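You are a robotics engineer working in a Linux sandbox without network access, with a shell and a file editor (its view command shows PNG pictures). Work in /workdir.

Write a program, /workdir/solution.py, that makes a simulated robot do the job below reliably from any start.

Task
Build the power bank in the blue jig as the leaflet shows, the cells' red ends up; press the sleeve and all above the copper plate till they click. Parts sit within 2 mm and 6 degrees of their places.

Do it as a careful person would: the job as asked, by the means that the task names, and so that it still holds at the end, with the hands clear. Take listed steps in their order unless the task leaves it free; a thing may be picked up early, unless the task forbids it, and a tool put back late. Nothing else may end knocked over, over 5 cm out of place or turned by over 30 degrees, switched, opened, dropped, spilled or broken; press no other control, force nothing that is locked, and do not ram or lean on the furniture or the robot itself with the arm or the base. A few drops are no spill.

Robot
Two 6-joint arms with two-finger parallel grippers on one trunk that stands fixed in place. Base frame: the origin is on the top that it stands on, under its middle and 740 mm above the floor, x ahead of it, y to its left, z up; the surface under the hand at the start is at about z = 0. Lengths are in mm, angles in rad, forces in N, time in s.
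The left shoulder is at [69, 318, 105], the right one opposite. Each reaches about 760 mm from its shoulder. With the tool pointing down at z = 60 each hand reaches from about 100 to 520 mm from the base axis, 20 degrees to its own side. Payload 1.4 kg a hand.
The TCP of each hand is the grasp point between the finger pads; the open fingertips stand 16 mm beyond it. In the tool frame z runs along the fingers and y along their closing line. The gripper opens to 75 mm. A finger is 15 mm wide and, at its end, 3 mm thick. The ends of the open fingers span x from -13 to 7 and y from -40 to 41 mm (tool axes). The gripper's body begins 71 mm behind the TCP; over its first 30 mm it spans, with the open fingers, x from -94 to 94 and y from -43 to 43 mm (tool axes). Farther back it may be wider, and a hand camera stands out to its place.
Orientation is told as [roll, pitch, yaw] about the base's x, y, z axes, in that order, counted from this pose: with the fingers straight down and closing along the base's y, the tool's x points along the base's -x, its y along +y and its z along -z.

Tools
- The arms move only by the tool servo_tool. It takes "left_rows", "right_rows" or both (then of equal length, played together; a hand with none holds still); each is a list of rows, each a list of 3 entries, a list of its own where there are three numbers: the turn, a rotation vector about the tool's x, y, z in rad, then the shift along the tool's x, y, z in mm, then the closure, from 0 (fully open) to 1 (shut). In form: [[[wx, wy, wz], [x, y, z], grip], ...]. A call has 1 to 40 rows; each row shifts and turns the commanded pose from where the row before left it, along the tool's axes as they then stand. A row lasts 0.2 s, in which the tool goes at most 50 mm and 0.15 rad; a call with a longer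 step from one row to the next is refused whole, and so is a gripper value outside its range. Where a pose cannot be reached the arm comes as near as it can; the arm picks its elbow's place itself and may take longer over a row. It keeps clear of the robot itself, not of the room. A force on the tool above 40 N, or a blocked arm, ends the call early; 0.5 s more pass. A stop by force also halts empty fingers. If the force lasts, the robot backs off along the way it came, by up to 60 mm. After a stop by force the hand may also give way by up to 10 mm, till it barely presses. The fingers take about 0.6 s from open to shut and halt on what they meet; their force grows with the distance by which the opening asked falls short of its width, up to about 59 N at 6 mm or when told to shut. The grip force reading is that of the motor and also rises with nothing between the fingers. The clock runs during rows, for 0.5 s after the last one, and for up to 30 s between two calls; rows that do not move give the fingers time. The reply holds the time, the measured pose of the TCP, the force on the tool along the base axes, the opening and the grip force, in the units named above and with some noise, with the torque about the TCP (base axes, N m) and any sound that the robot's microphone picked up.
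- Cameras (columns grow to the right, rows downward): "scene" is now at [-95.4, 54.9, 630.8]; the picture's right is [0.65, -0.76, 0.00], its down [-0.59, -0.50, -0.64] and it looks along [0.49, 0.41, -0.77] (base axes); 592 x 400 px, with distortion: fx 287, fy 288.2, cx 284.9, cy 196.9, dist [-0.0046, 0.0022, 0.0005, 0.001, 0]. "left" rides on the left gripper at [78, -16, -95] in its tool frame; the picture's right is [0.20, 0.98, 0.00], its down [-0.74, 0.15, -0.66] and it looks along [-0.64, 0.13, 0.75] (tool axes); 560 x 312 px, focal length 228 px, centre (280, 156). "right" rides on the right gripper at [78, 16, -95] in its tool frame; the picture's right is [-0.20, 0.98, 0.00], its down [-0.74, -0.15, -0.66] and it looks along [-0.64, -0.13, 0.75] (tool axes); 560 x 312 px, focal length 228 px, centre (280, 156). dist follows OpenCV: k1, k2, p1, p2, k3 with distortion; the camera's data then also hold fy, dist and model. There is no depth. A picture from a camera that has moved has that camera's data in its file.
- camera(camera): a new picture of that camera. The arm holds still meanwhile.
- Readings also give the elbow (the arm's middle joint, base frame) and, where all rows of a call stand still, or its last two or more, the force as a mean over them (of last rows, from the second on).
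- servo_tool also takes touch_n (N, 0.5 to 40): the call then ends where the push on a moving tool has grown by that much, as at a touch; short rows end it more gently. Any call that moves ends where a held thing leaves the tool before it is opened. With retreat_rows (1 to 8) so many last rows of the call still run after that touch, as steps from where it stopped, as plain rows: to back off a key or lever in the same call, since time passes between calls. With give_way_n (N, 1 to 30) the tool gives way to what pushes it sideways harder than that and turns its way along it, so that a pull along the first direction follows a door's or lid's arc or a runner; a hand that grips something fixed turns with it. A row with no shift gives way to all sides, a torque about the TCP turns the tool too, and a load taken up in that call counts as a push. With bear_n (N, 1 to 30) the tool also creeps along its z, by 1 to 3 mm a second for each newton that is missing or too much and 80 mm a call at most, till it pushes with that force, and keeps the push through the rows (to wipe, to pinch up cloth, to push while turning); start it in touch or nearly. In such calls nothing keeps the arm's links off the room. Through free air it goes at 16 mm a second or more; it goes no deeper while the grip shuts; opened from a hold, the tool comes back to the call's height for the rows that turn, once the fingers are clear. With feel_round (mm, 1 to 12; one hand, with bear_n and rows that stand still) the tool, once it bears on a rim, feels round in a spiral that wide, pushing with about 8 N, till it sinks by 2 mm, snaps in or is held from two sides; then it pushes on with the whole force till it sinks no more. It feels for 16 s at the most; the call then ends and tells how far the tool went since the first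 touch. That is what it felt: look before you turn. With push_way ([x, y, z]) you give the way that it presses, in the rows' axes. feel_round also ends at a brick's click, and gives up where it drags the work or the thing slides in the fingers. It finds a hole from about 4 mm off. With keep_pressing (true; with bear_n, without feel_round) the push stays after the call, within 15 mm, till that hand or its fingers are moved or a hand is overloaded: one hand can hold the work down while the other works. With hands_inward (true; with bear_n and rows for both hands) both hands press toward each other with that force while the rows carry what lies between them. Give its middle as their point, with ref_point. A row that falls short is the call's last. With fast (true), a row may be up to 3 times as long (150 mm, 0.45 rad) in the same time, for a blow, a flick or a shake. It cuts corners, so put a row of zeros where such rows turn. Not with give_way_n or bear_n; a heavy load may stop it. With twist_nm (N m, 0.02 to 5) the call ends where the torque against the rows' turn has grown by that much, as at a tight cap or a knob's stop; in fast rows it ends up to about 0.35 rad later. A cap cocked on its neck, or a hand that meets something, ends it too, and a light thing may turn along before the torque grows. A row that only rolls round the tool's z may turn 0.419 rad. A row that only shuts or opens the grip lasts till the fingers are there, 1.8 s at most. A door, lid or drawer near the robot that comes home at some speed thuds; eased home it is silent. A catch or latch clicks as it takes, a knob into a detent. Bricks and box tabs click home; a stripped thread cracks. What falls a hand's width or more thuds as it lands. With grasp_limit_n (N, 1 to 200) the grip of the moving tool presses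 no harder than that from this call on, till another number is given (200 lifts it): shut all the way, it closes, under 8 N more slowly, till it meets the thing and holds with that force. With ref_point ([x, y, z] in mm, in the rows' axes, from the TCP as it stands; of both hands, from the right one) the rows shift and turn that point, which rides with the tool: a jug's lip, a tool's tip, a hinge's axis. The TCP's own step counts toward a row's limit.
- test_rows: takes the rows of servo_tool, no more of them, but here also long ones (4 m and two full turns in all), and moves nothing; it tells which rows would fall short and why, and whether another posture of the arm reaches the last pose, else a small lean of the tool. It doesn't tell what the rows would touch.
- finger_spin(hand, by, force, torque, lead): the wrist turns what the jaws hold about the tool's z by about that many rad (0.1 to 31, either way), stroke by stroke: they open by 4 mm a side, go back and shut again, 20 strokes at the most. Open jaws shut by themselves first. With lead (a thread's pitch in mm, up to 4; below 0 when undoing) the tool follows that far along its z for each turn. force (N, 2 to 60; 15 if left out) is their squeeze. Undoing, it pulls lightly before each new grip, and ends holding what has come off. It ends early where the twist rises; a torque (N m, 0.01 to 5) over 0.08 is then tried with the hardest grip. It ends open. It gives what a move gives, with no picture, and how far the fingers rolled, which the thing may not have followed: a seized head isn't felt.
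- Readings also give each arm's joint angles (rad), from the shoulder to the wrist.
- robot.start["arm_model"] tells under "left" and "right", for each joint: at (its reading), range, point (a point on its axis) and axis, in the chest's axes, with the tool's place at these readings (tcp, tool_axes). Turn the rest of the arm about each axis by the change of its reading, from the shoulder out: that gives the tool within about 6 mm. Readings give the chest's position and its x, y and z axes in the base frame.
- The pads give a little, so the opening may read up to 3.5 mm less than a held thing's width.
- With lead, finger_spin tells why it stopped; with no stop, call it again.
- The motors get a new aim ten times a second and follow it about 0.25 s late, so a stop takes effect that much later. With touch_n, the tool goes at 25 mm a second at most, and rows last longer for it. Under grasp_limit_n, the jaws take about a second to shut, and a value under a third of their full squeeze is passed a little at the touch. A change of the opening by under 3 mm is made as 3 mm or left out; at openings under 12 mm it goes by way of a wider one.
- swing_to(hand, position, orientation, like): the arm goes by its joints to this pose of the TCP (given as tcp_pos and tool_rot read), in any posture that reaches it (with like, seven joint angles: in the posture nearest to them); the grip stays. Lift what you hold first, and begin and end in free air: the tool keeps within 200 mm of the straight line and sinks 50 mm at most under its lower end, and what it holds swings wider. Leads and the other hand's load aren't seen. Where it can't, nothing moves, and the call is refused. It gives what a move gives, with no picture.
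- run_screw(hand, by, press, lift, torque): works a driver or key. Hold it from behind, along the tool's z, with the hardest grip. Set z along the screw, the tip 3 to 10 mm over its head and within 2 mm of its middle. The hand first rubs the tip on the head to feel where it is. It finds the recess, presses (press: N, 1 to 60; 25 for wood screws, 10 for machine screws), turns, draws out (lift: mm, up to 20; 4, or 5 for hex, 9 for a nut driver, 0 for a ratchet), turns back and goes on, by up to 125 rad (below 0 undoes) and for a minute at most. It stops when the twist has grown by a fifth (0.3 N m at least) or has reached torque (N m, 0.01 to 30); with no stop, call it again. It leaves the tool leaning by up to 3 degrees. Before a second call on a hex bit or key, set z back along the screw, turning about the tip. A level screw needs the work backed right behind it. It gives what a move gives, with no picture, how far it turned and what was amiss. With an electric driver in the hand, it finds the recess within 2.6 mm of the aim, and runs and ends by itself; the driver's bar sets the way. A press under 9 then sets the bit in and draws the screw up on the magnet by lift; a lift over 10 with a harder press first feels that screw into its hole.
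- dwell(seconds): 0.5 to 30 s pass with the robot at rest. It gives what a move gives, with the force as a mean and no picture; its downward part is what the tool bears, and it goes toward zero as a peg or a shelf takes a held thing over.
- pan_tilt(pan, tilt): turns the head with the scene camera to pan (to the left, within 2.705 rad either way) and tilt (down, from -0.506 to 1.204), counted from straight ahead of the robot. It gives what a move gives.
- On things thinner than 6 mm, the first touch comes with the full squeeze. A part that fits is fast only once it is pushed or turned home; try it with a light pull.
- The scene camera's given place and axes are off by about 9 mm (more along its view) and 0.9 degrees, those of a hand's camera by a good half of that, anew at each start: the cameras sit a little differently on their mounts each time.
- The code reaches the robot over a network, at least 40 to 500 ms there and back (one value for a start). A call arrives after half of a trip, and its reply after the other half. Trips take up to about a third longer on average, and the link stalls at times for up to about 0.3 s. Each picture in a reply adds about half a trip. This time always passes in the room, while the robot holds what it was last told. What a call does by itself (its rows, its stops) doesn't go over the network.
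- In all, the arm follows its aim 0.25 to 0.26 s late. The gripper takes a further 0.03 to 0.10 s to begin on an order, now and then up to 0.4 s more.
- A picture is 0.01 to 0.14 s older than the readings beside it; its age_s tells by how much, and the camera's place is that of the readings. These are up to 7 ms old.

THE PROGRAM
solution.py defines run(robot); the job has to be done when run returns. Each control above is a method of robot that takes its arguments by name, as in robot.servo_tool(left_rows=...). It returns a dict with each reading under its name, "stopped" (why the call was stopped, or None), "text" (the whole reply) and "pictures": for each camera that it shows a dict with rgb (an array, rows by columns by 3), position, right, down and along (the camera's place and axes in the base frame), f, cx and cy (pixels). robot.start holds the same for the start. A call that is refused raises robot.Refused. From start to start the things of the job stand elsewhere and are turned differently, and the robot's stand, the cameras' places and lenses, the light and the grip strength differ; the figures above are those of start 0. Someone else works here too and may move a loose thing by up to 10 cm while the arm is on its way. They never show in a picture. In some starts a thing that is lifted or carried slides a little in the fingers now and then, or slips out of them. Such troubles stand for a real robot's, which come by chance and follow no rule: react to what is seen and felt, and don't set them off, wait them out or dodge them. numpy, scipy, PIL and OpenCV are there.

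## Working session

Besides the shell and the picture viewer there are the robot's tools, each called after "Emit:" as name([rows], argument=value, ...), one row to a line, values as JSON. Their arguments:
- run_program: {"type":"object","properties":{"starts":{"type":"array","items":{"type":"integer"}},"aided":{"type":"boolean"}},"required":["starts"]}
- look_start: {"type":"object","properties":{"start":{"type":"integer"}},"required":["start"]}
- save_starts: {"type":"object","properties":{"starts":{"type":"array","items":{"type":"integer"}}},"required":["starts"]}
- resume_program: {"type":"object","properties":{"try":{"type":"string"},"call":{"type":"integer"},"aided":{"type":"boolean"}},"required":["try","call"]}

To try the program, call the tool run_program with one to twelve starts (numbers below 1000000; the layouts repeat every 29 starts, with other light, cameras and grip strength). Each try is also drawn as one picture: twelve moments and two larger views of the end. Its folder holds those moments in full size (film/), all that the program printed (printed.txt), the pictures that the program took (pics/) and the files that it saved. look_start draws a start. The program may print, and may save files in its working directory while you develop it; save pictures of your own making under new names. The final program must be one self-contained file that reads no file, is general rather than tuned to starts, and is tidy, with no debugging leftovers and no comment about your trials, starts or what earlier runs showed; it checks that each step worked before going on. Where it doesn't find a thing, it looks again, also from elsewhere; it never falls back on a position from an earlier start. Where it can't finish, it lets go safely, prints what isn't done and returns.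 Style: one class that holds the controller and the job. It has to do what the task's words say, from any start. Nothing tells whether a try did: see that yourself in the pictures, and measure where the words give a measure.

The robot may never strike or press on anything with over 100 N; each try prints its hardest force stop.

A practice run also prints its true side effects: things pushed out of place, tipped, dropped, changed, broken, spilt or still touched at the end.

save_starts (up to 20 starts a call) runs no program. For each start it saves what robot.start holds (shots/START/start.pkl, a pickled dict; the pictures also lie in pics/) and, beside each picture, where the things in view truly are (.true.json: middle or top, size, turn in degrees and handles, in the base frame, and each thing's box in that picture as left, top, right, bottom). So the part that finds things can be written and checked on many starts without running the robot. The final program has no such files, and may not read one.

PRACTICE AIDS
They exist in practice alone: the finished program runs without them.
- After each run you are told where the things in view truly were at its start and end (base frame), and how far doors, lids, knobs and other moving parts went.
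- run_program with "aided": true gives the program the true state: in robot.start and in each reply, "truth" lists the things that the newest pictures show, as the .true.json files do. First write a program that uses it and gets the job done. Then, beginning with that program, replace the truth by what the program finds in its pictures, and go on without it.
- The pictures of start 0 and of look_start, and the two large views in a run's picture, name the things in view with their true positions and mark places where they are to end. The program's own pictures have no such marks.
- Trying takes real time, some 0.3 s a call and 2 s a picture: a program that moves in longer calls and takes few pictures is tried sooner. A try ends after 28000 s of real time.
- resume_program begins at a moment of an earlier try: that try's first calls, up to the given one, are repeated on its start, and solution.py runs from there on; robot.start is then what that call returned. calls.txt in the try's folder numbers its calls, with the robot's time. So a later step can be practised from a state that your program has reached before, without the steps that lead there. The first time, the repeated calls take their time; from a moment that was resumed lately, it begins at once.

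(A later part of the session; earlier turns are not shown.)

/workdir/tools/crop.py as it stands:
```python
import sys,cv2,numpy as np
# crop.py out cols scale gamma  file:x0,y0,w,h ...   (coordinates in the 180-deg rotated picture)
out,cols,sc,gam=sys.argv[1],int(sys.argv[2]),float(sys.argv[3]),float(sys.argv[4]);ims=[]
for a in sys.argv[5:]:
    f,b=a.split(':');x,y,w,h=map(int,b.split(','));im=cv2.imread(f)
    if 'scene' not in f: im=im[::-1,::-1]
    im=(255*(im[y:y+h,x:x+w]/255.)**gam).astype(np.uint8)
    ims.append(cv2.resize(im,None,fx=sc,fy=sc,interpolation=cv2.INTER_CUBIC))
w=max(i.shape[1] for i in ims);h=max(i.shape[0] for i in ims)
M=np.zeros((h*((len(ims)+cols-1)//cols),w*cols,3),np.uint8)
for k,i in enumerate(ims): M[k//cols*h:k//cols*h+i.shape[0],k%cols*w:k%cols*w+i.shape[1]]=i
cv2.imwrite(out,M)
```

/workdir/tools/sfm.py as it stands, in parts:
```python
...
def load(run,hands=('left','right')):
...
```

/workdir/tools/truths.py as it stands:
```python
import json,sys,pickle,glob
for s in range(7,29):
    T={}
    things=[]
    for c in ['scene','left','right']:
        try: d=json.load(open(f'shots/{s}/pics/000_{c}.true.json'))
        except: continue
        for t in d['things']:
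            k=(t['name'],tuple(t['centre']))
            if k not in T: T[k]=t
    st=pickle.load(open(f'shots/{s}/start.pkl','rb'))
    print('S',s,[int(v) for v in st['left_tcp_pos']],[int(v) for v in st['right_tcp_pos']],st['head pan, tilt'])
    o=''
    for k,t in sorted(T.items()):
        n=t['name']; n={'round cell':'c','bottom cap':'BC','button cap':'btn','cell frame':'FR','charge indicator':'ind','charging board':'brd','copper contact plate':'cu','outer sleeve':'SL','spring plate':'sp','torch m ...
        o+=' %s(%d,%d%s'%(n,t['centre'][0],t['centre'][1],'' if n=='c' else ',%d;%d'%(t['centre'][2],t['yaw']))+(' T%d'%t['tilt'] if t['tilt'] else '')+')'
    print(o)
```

View /workdir/view/a.png

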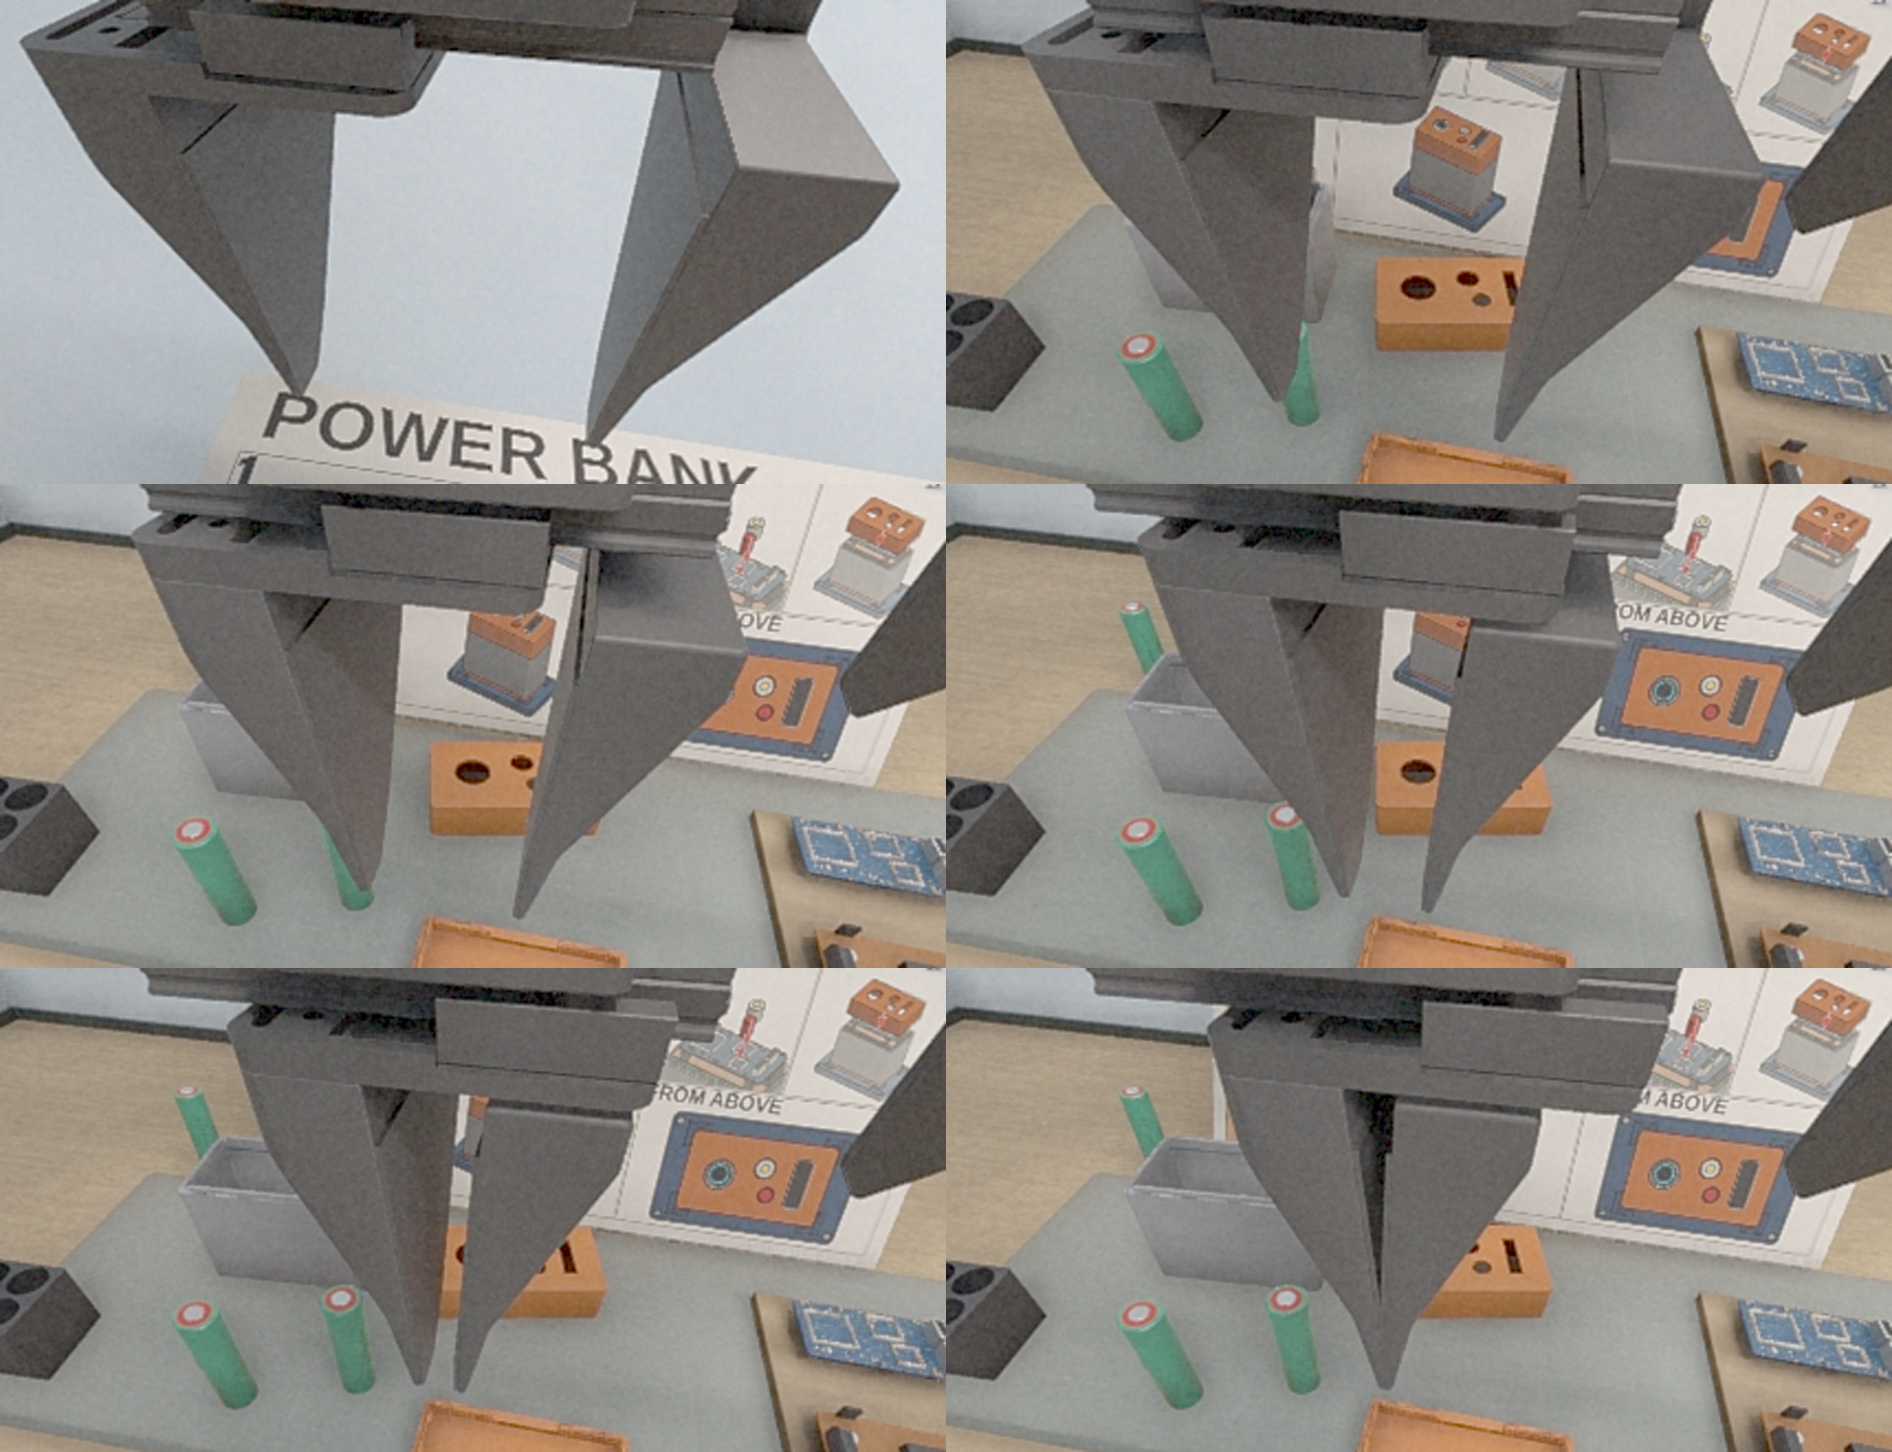

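```bash
cd /workdir && P=runs/006_start11/pics; python3 tools/crop.py view/a.png 3 3.2 0.6 $P/055_left.png:180,165,200,147 $P/062_left.png:180,165,200,147 $P/141_right.png:180,165,200,147 $P/053_left.png:180,165,200,147 $P/148_right.png:180,165,200,147 $P/150_right.png:180,165,200,147;  python3 tools/crop.py view/b.png 5 6 0.7 $P/115_right.png:250,200,64,64 $P/117_right.png:250,200,64,64 $P/120_right.png:250,200,64,64 $P/122_right.png:250,200,64,64 $P/124_right.png:250,200,64,64 $P/126_right.png:250,200,64,64 $P/129_right.png:250,200,64,64 $P/131_right.png:250,200,64,64 $P/133_right.png:250,200,64,64 $P/136_right.png:250,200,64,64; ls $P | grep png | tail -22 | tr '\n' ' '; python3 tools/truths.py | head -0; python3 - <<'EOF'
import json,glob
for s in range(29):
    T={}
    for f in glob.glob(f'/workdir/shots/{s}/pics/*.true.json'):
        for t in json.load(open(f))['things']: T[t['name']]=t
    print(s,[(n[:6],T[n]['centre'],T[n]['tilt']) for n in ('button cap','top cap','port cover') if n in T],end=' | ')
EOF
```

```text
106_right.png 108_right.png 110_right.png 113_right.png 115_right.png 117_right.png 120_right.png 122_right.png 124_right.png 126_right.png 129_right.png 131_right.png 133_right.png 136_right.png 139_right.png 141_right.png 144_right.png 146_right.png 148_right.png 150_right.png 153_right.png 155_right.png 0 [('button', [115.0, 164.0, 5.0], 90)] | 1 [('button', [492.0, -176.0, 5.0], 90)] | 2 [('button', [465.0, -150.0, 5.0], 90)] | 3 [] | 4 [('button', [151.0, -36.0, 5.0], 90)] | 5 [] | 6 [] | 7 [] | 8 [] | 9 [] | 10 [('button', [190.0, -164.0, 5.0], 90)] | 11 [] | 12 [] | 13 [] | 14 [] | 15 [('button', [158.0, -112.0, 5.0], 90)] | 16 [] | 17 [] | 18 [] | 19 [] | 20 [('button', [159.0, 62.0, 5.0], 90)] | 21 [] | 22 [('button', [493.0, 19.0, 5.0], 90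)] | 23 [] | 24 [] | 25 [('top ca', [408.0, -121.0, 13.0], 0), ('port c', [345.0, -404.0, 20.0], 0)] | 26 [('button', [166.0, -166.0, 5.0], 90)] | 27 [] | 28 [] | 
```

View /workdir/view/a.png

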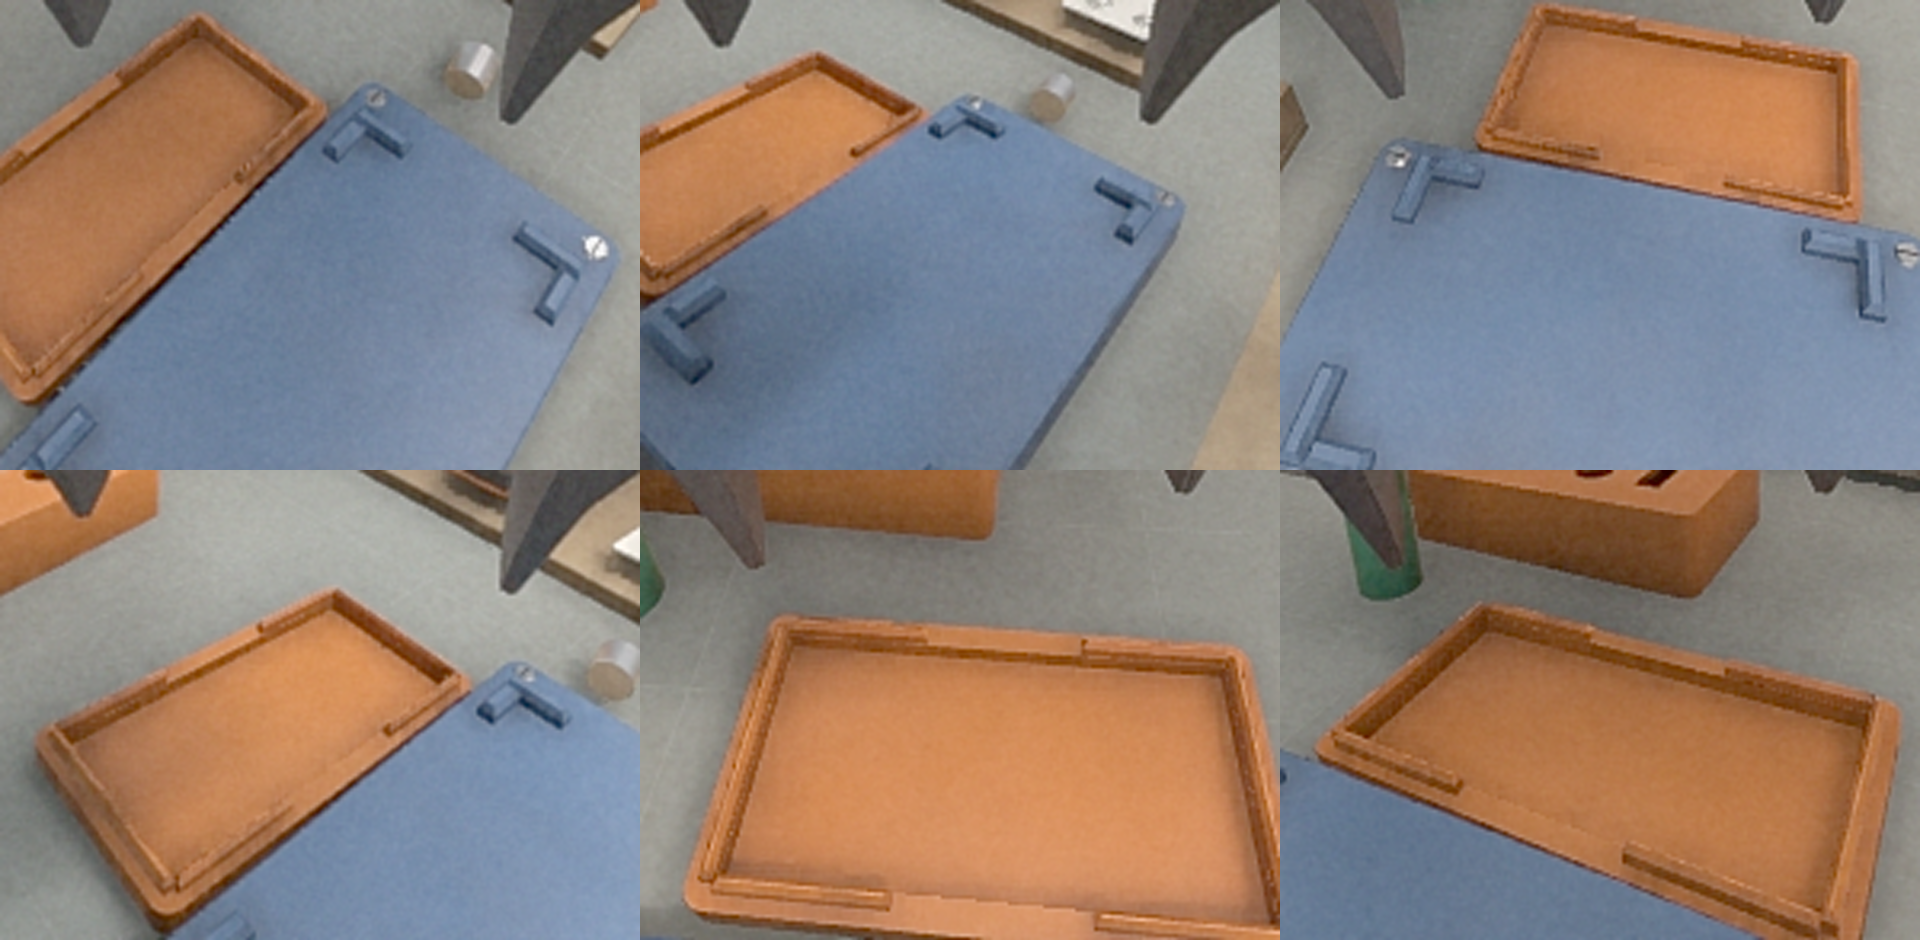

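View /workdir/view/b.png

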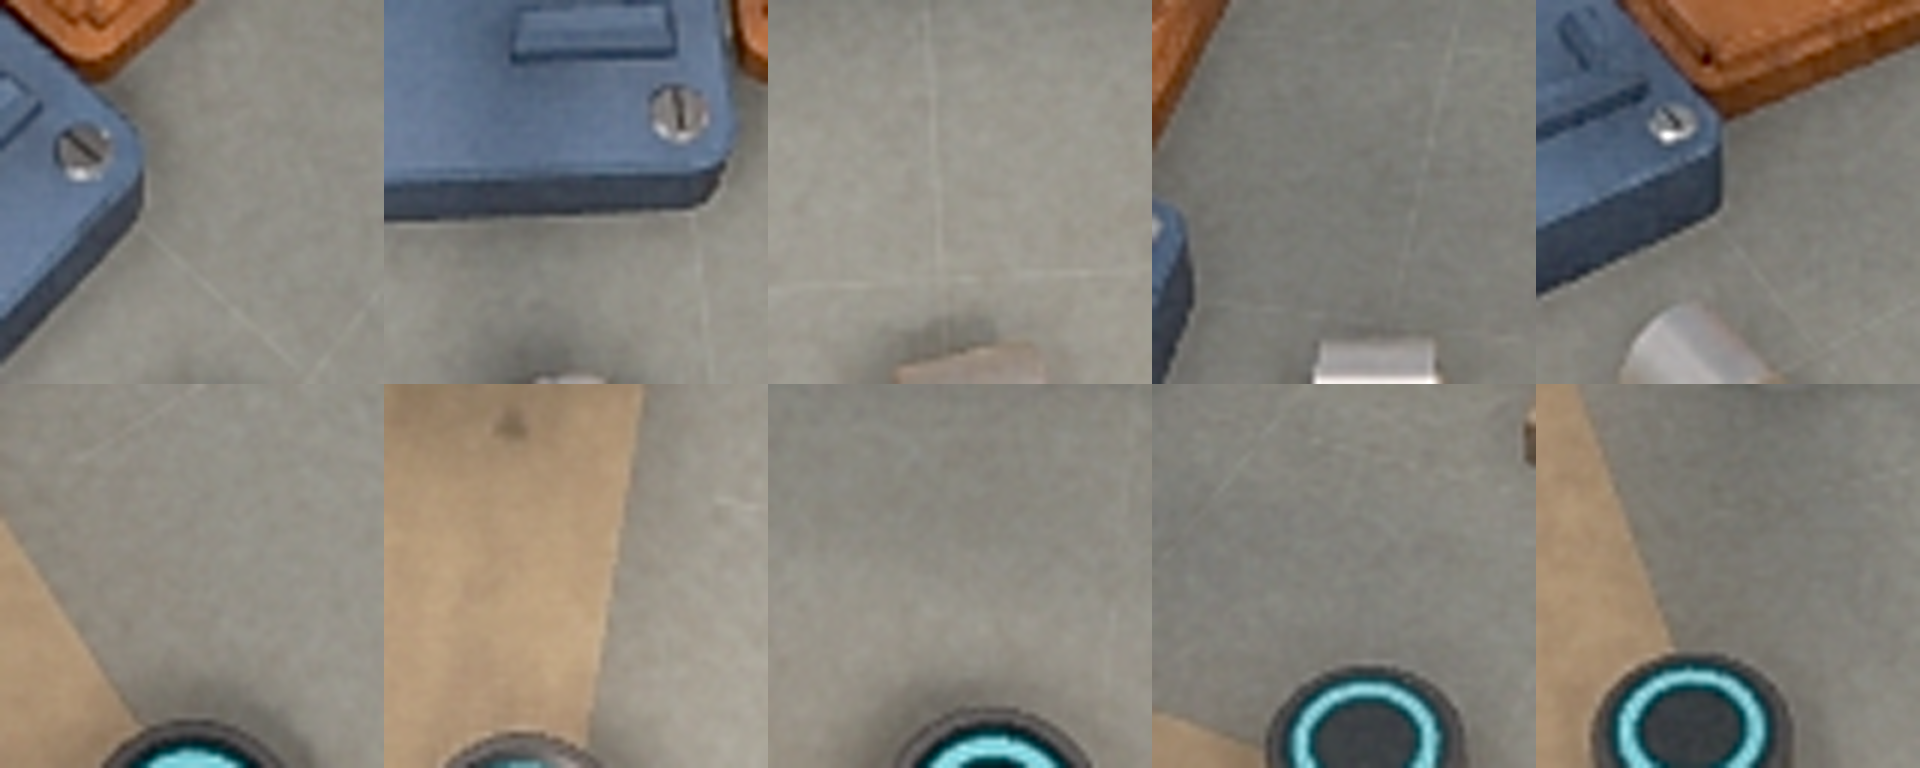

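```bash
cd /workdir && python3 - <<'EOF'
import pickle,numpy as np
for s in (0,5,11,17,25,28):
    st=pickle.load(open(f'shots/{s}/start.pkl','rb'))
    print(s,st['chest position'],st['chest axes'][0],st['head pan, tilt'],st['pictures']['scene']['position'],st['left_tcp_pos'],st['right_tcp_pos'],st['pictures']['scene']['rgb'].shape)
print([k for k in st]);print({k:v for k,v in st['pictures']['scene'].items() if k!='rgb'});print({k:v for k,v in st['pictures']['left'].items() if k!='rgb'})
L=pickle.load(open('runs/008_start11/log.pkl','rb'))
print(L[1][2]['text']);print([k for k in L[1][2]])
EOF
P=runs/008_start11/pics; python3 tools/crop.py view/b.png 3 2.0 0.6 $P/015_right.png:120,0,320,312 $P/020_right.png:120,0,320,312 $P/024_right.png:120,0,320,312 $P/054_right.png:120,0,320,312  $P/059_right.png:120,0,320,312 $P/064_right.png:120,0,320,312
```

```text
0 [0.0, -0.1, 105.0] [1.0, 0.0, 0.0] [0.705, 0.88] [-95.4  54.9 630.8] [188.0, 630.0, 111.0] [398.4, -296.5, 119.3] (400, 592, 3)
5 [0.1, 0.1, 105.0] [1.0, 0.0, 0.0] [-0.002, 1.059] [-8.790e+01 -1.000e-01  6.166e+02] [398.8, 296.2, 112.9] [398.1, -296.6, 119.8] (400, 592, 3)
11 [-0.1, -0.2, 104.9] [1.0, 0.0, 0.0] [0.007, 1.002] [-8.35e+01  5.00e-01  6.21e+02] [397.2, 296.1, 112.1] [398.3, -296.3, 119.1] (400, 592, 3)
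17 [-0.0, 0.0, 105.0] [1.0, 0.0, 0.0] [0.127, 1.077] [-89.8   9.  615.4] [398.0, 296.1, 112.7] [398.3, -296.6, 119.9] (400, 592, 3)
25 [-0.0, -0.1, 105.0] [1.0, 0.0, 0.0] [-0.262, 1.061] [-90.5 -18.6 616.5] [398.3, 296.3, 111.9] [398.5, -297.0, 118.7] (400, 592, 3)
28 [0.1, 0.0, 104.9] [1.0, 0.0, 0.0] [0.024, 1.162] [-96.3   1.5 609.5] [397.3, 296.9, 109.4] [400.0, -296.5, 116.5] (400, 592, 3)
['stopped', 'text', 'clock', 'left_tcp_pos', 'left_tool_rot', 'left_force', 'left_moment', 'left_opening', 'left_gripper_force', 'left_joint angles', 'left_elbow', 'right_tcp_pos', 'right_tool_rot', 'right_force', 'right_moment', 'right_opening', 'right_gripper_force', 'right_joint angles', 'right_elbow', 'chest position', 'chest axes', 'head pan, tilt', 'pictures', 'arm_model']
{'position': array([-96.3,   1.5, 609.5]), 'right': array([ 0.0237, -0.9997,  0.    ]), 'down': array([-0.9176, -0.0217, -0.3969]), 'along': array([ 0.3967,  0.0094, -0.9179]), 'f': 245.4, 'cx': 284.9, 'cy': 196.9, 'fy': 246.4, 'dist': array([-0.0046,  0.0022,  0.0005,  0.001 ,  0.    ]), 'model': 'radial', 'age_s': 0.049}
{'position': array([321.3, 281.8, 205.9]), 'right': array([-2.054e-01,  9.786e-01,  7.000e-04]), 'down': array([0.7509, 0.1571, 0.6414]), 'along': array([ 0.6276,  0.1323, -0.7672]), 'f': 228.3, 'cx': 280.0, 'cy': 156.0, 'age_s': 0.05}
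clock: 2.4
left_tcp_pos: [299.9, 150.2, 159.9]
left_tool_rot: [0.0, -0.496, -0.892]
left_force: [2.2, 0.5, -1.7]
left_moment: [-0.03, 0.02, -0.06]
left_opening: 74.9
left_gripper_force: 0.2
left_joint angles: [0.504, -0.222, 0.0, 1.911, 0.99, 1.391, -0.346]
left_elbow: [27.0, 318.0, 362.8]
right_tcp_pos: [398.3, -296.1, 119.0]
right_tool_rot: [0.007, 0.033, -0.002]
right_force: [0.1, 0.4, 0.4]
right_moment: [0.0, 0.01, -0.02]
right_opening: 74.9
right_gripper_force: 0.2
right_joint angles: [0.007, 0.466, 0.0, 1.278, 1.431, 1.564, 0.009]
right_elbow: [199.1, -299.1, 340.8]
left joints allow a turn about the tool's z of: [1.745, -2.618]
chest position: [-0.1, -0.2, 104.9]
chest axes: [[1.0, 0.0, 0.0], [0.0, 1.0, 0.0], [0.0, 0.0, 1.0]]
head pan, tilt: [0.007, 1.002]
['stopped', 'text', 'clock', 'left_tcp_pos', 'left_tool_rot', 'left_force', 'left_moment', 'left_opening', 'left_gripper_force', 'left_joint angles', 'left_elbow', 'right_tcp_pos', 'right_tool_rot', 'right_force', 'right_moment', 'right_opening', 'right_gripper_force', 'right_joint angles', 'right_elbow', "left joints allow a turn about the tool's z of", 'chest position', 'chest axes', 'head pan, tilt', 'truth', 'pictures']
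```

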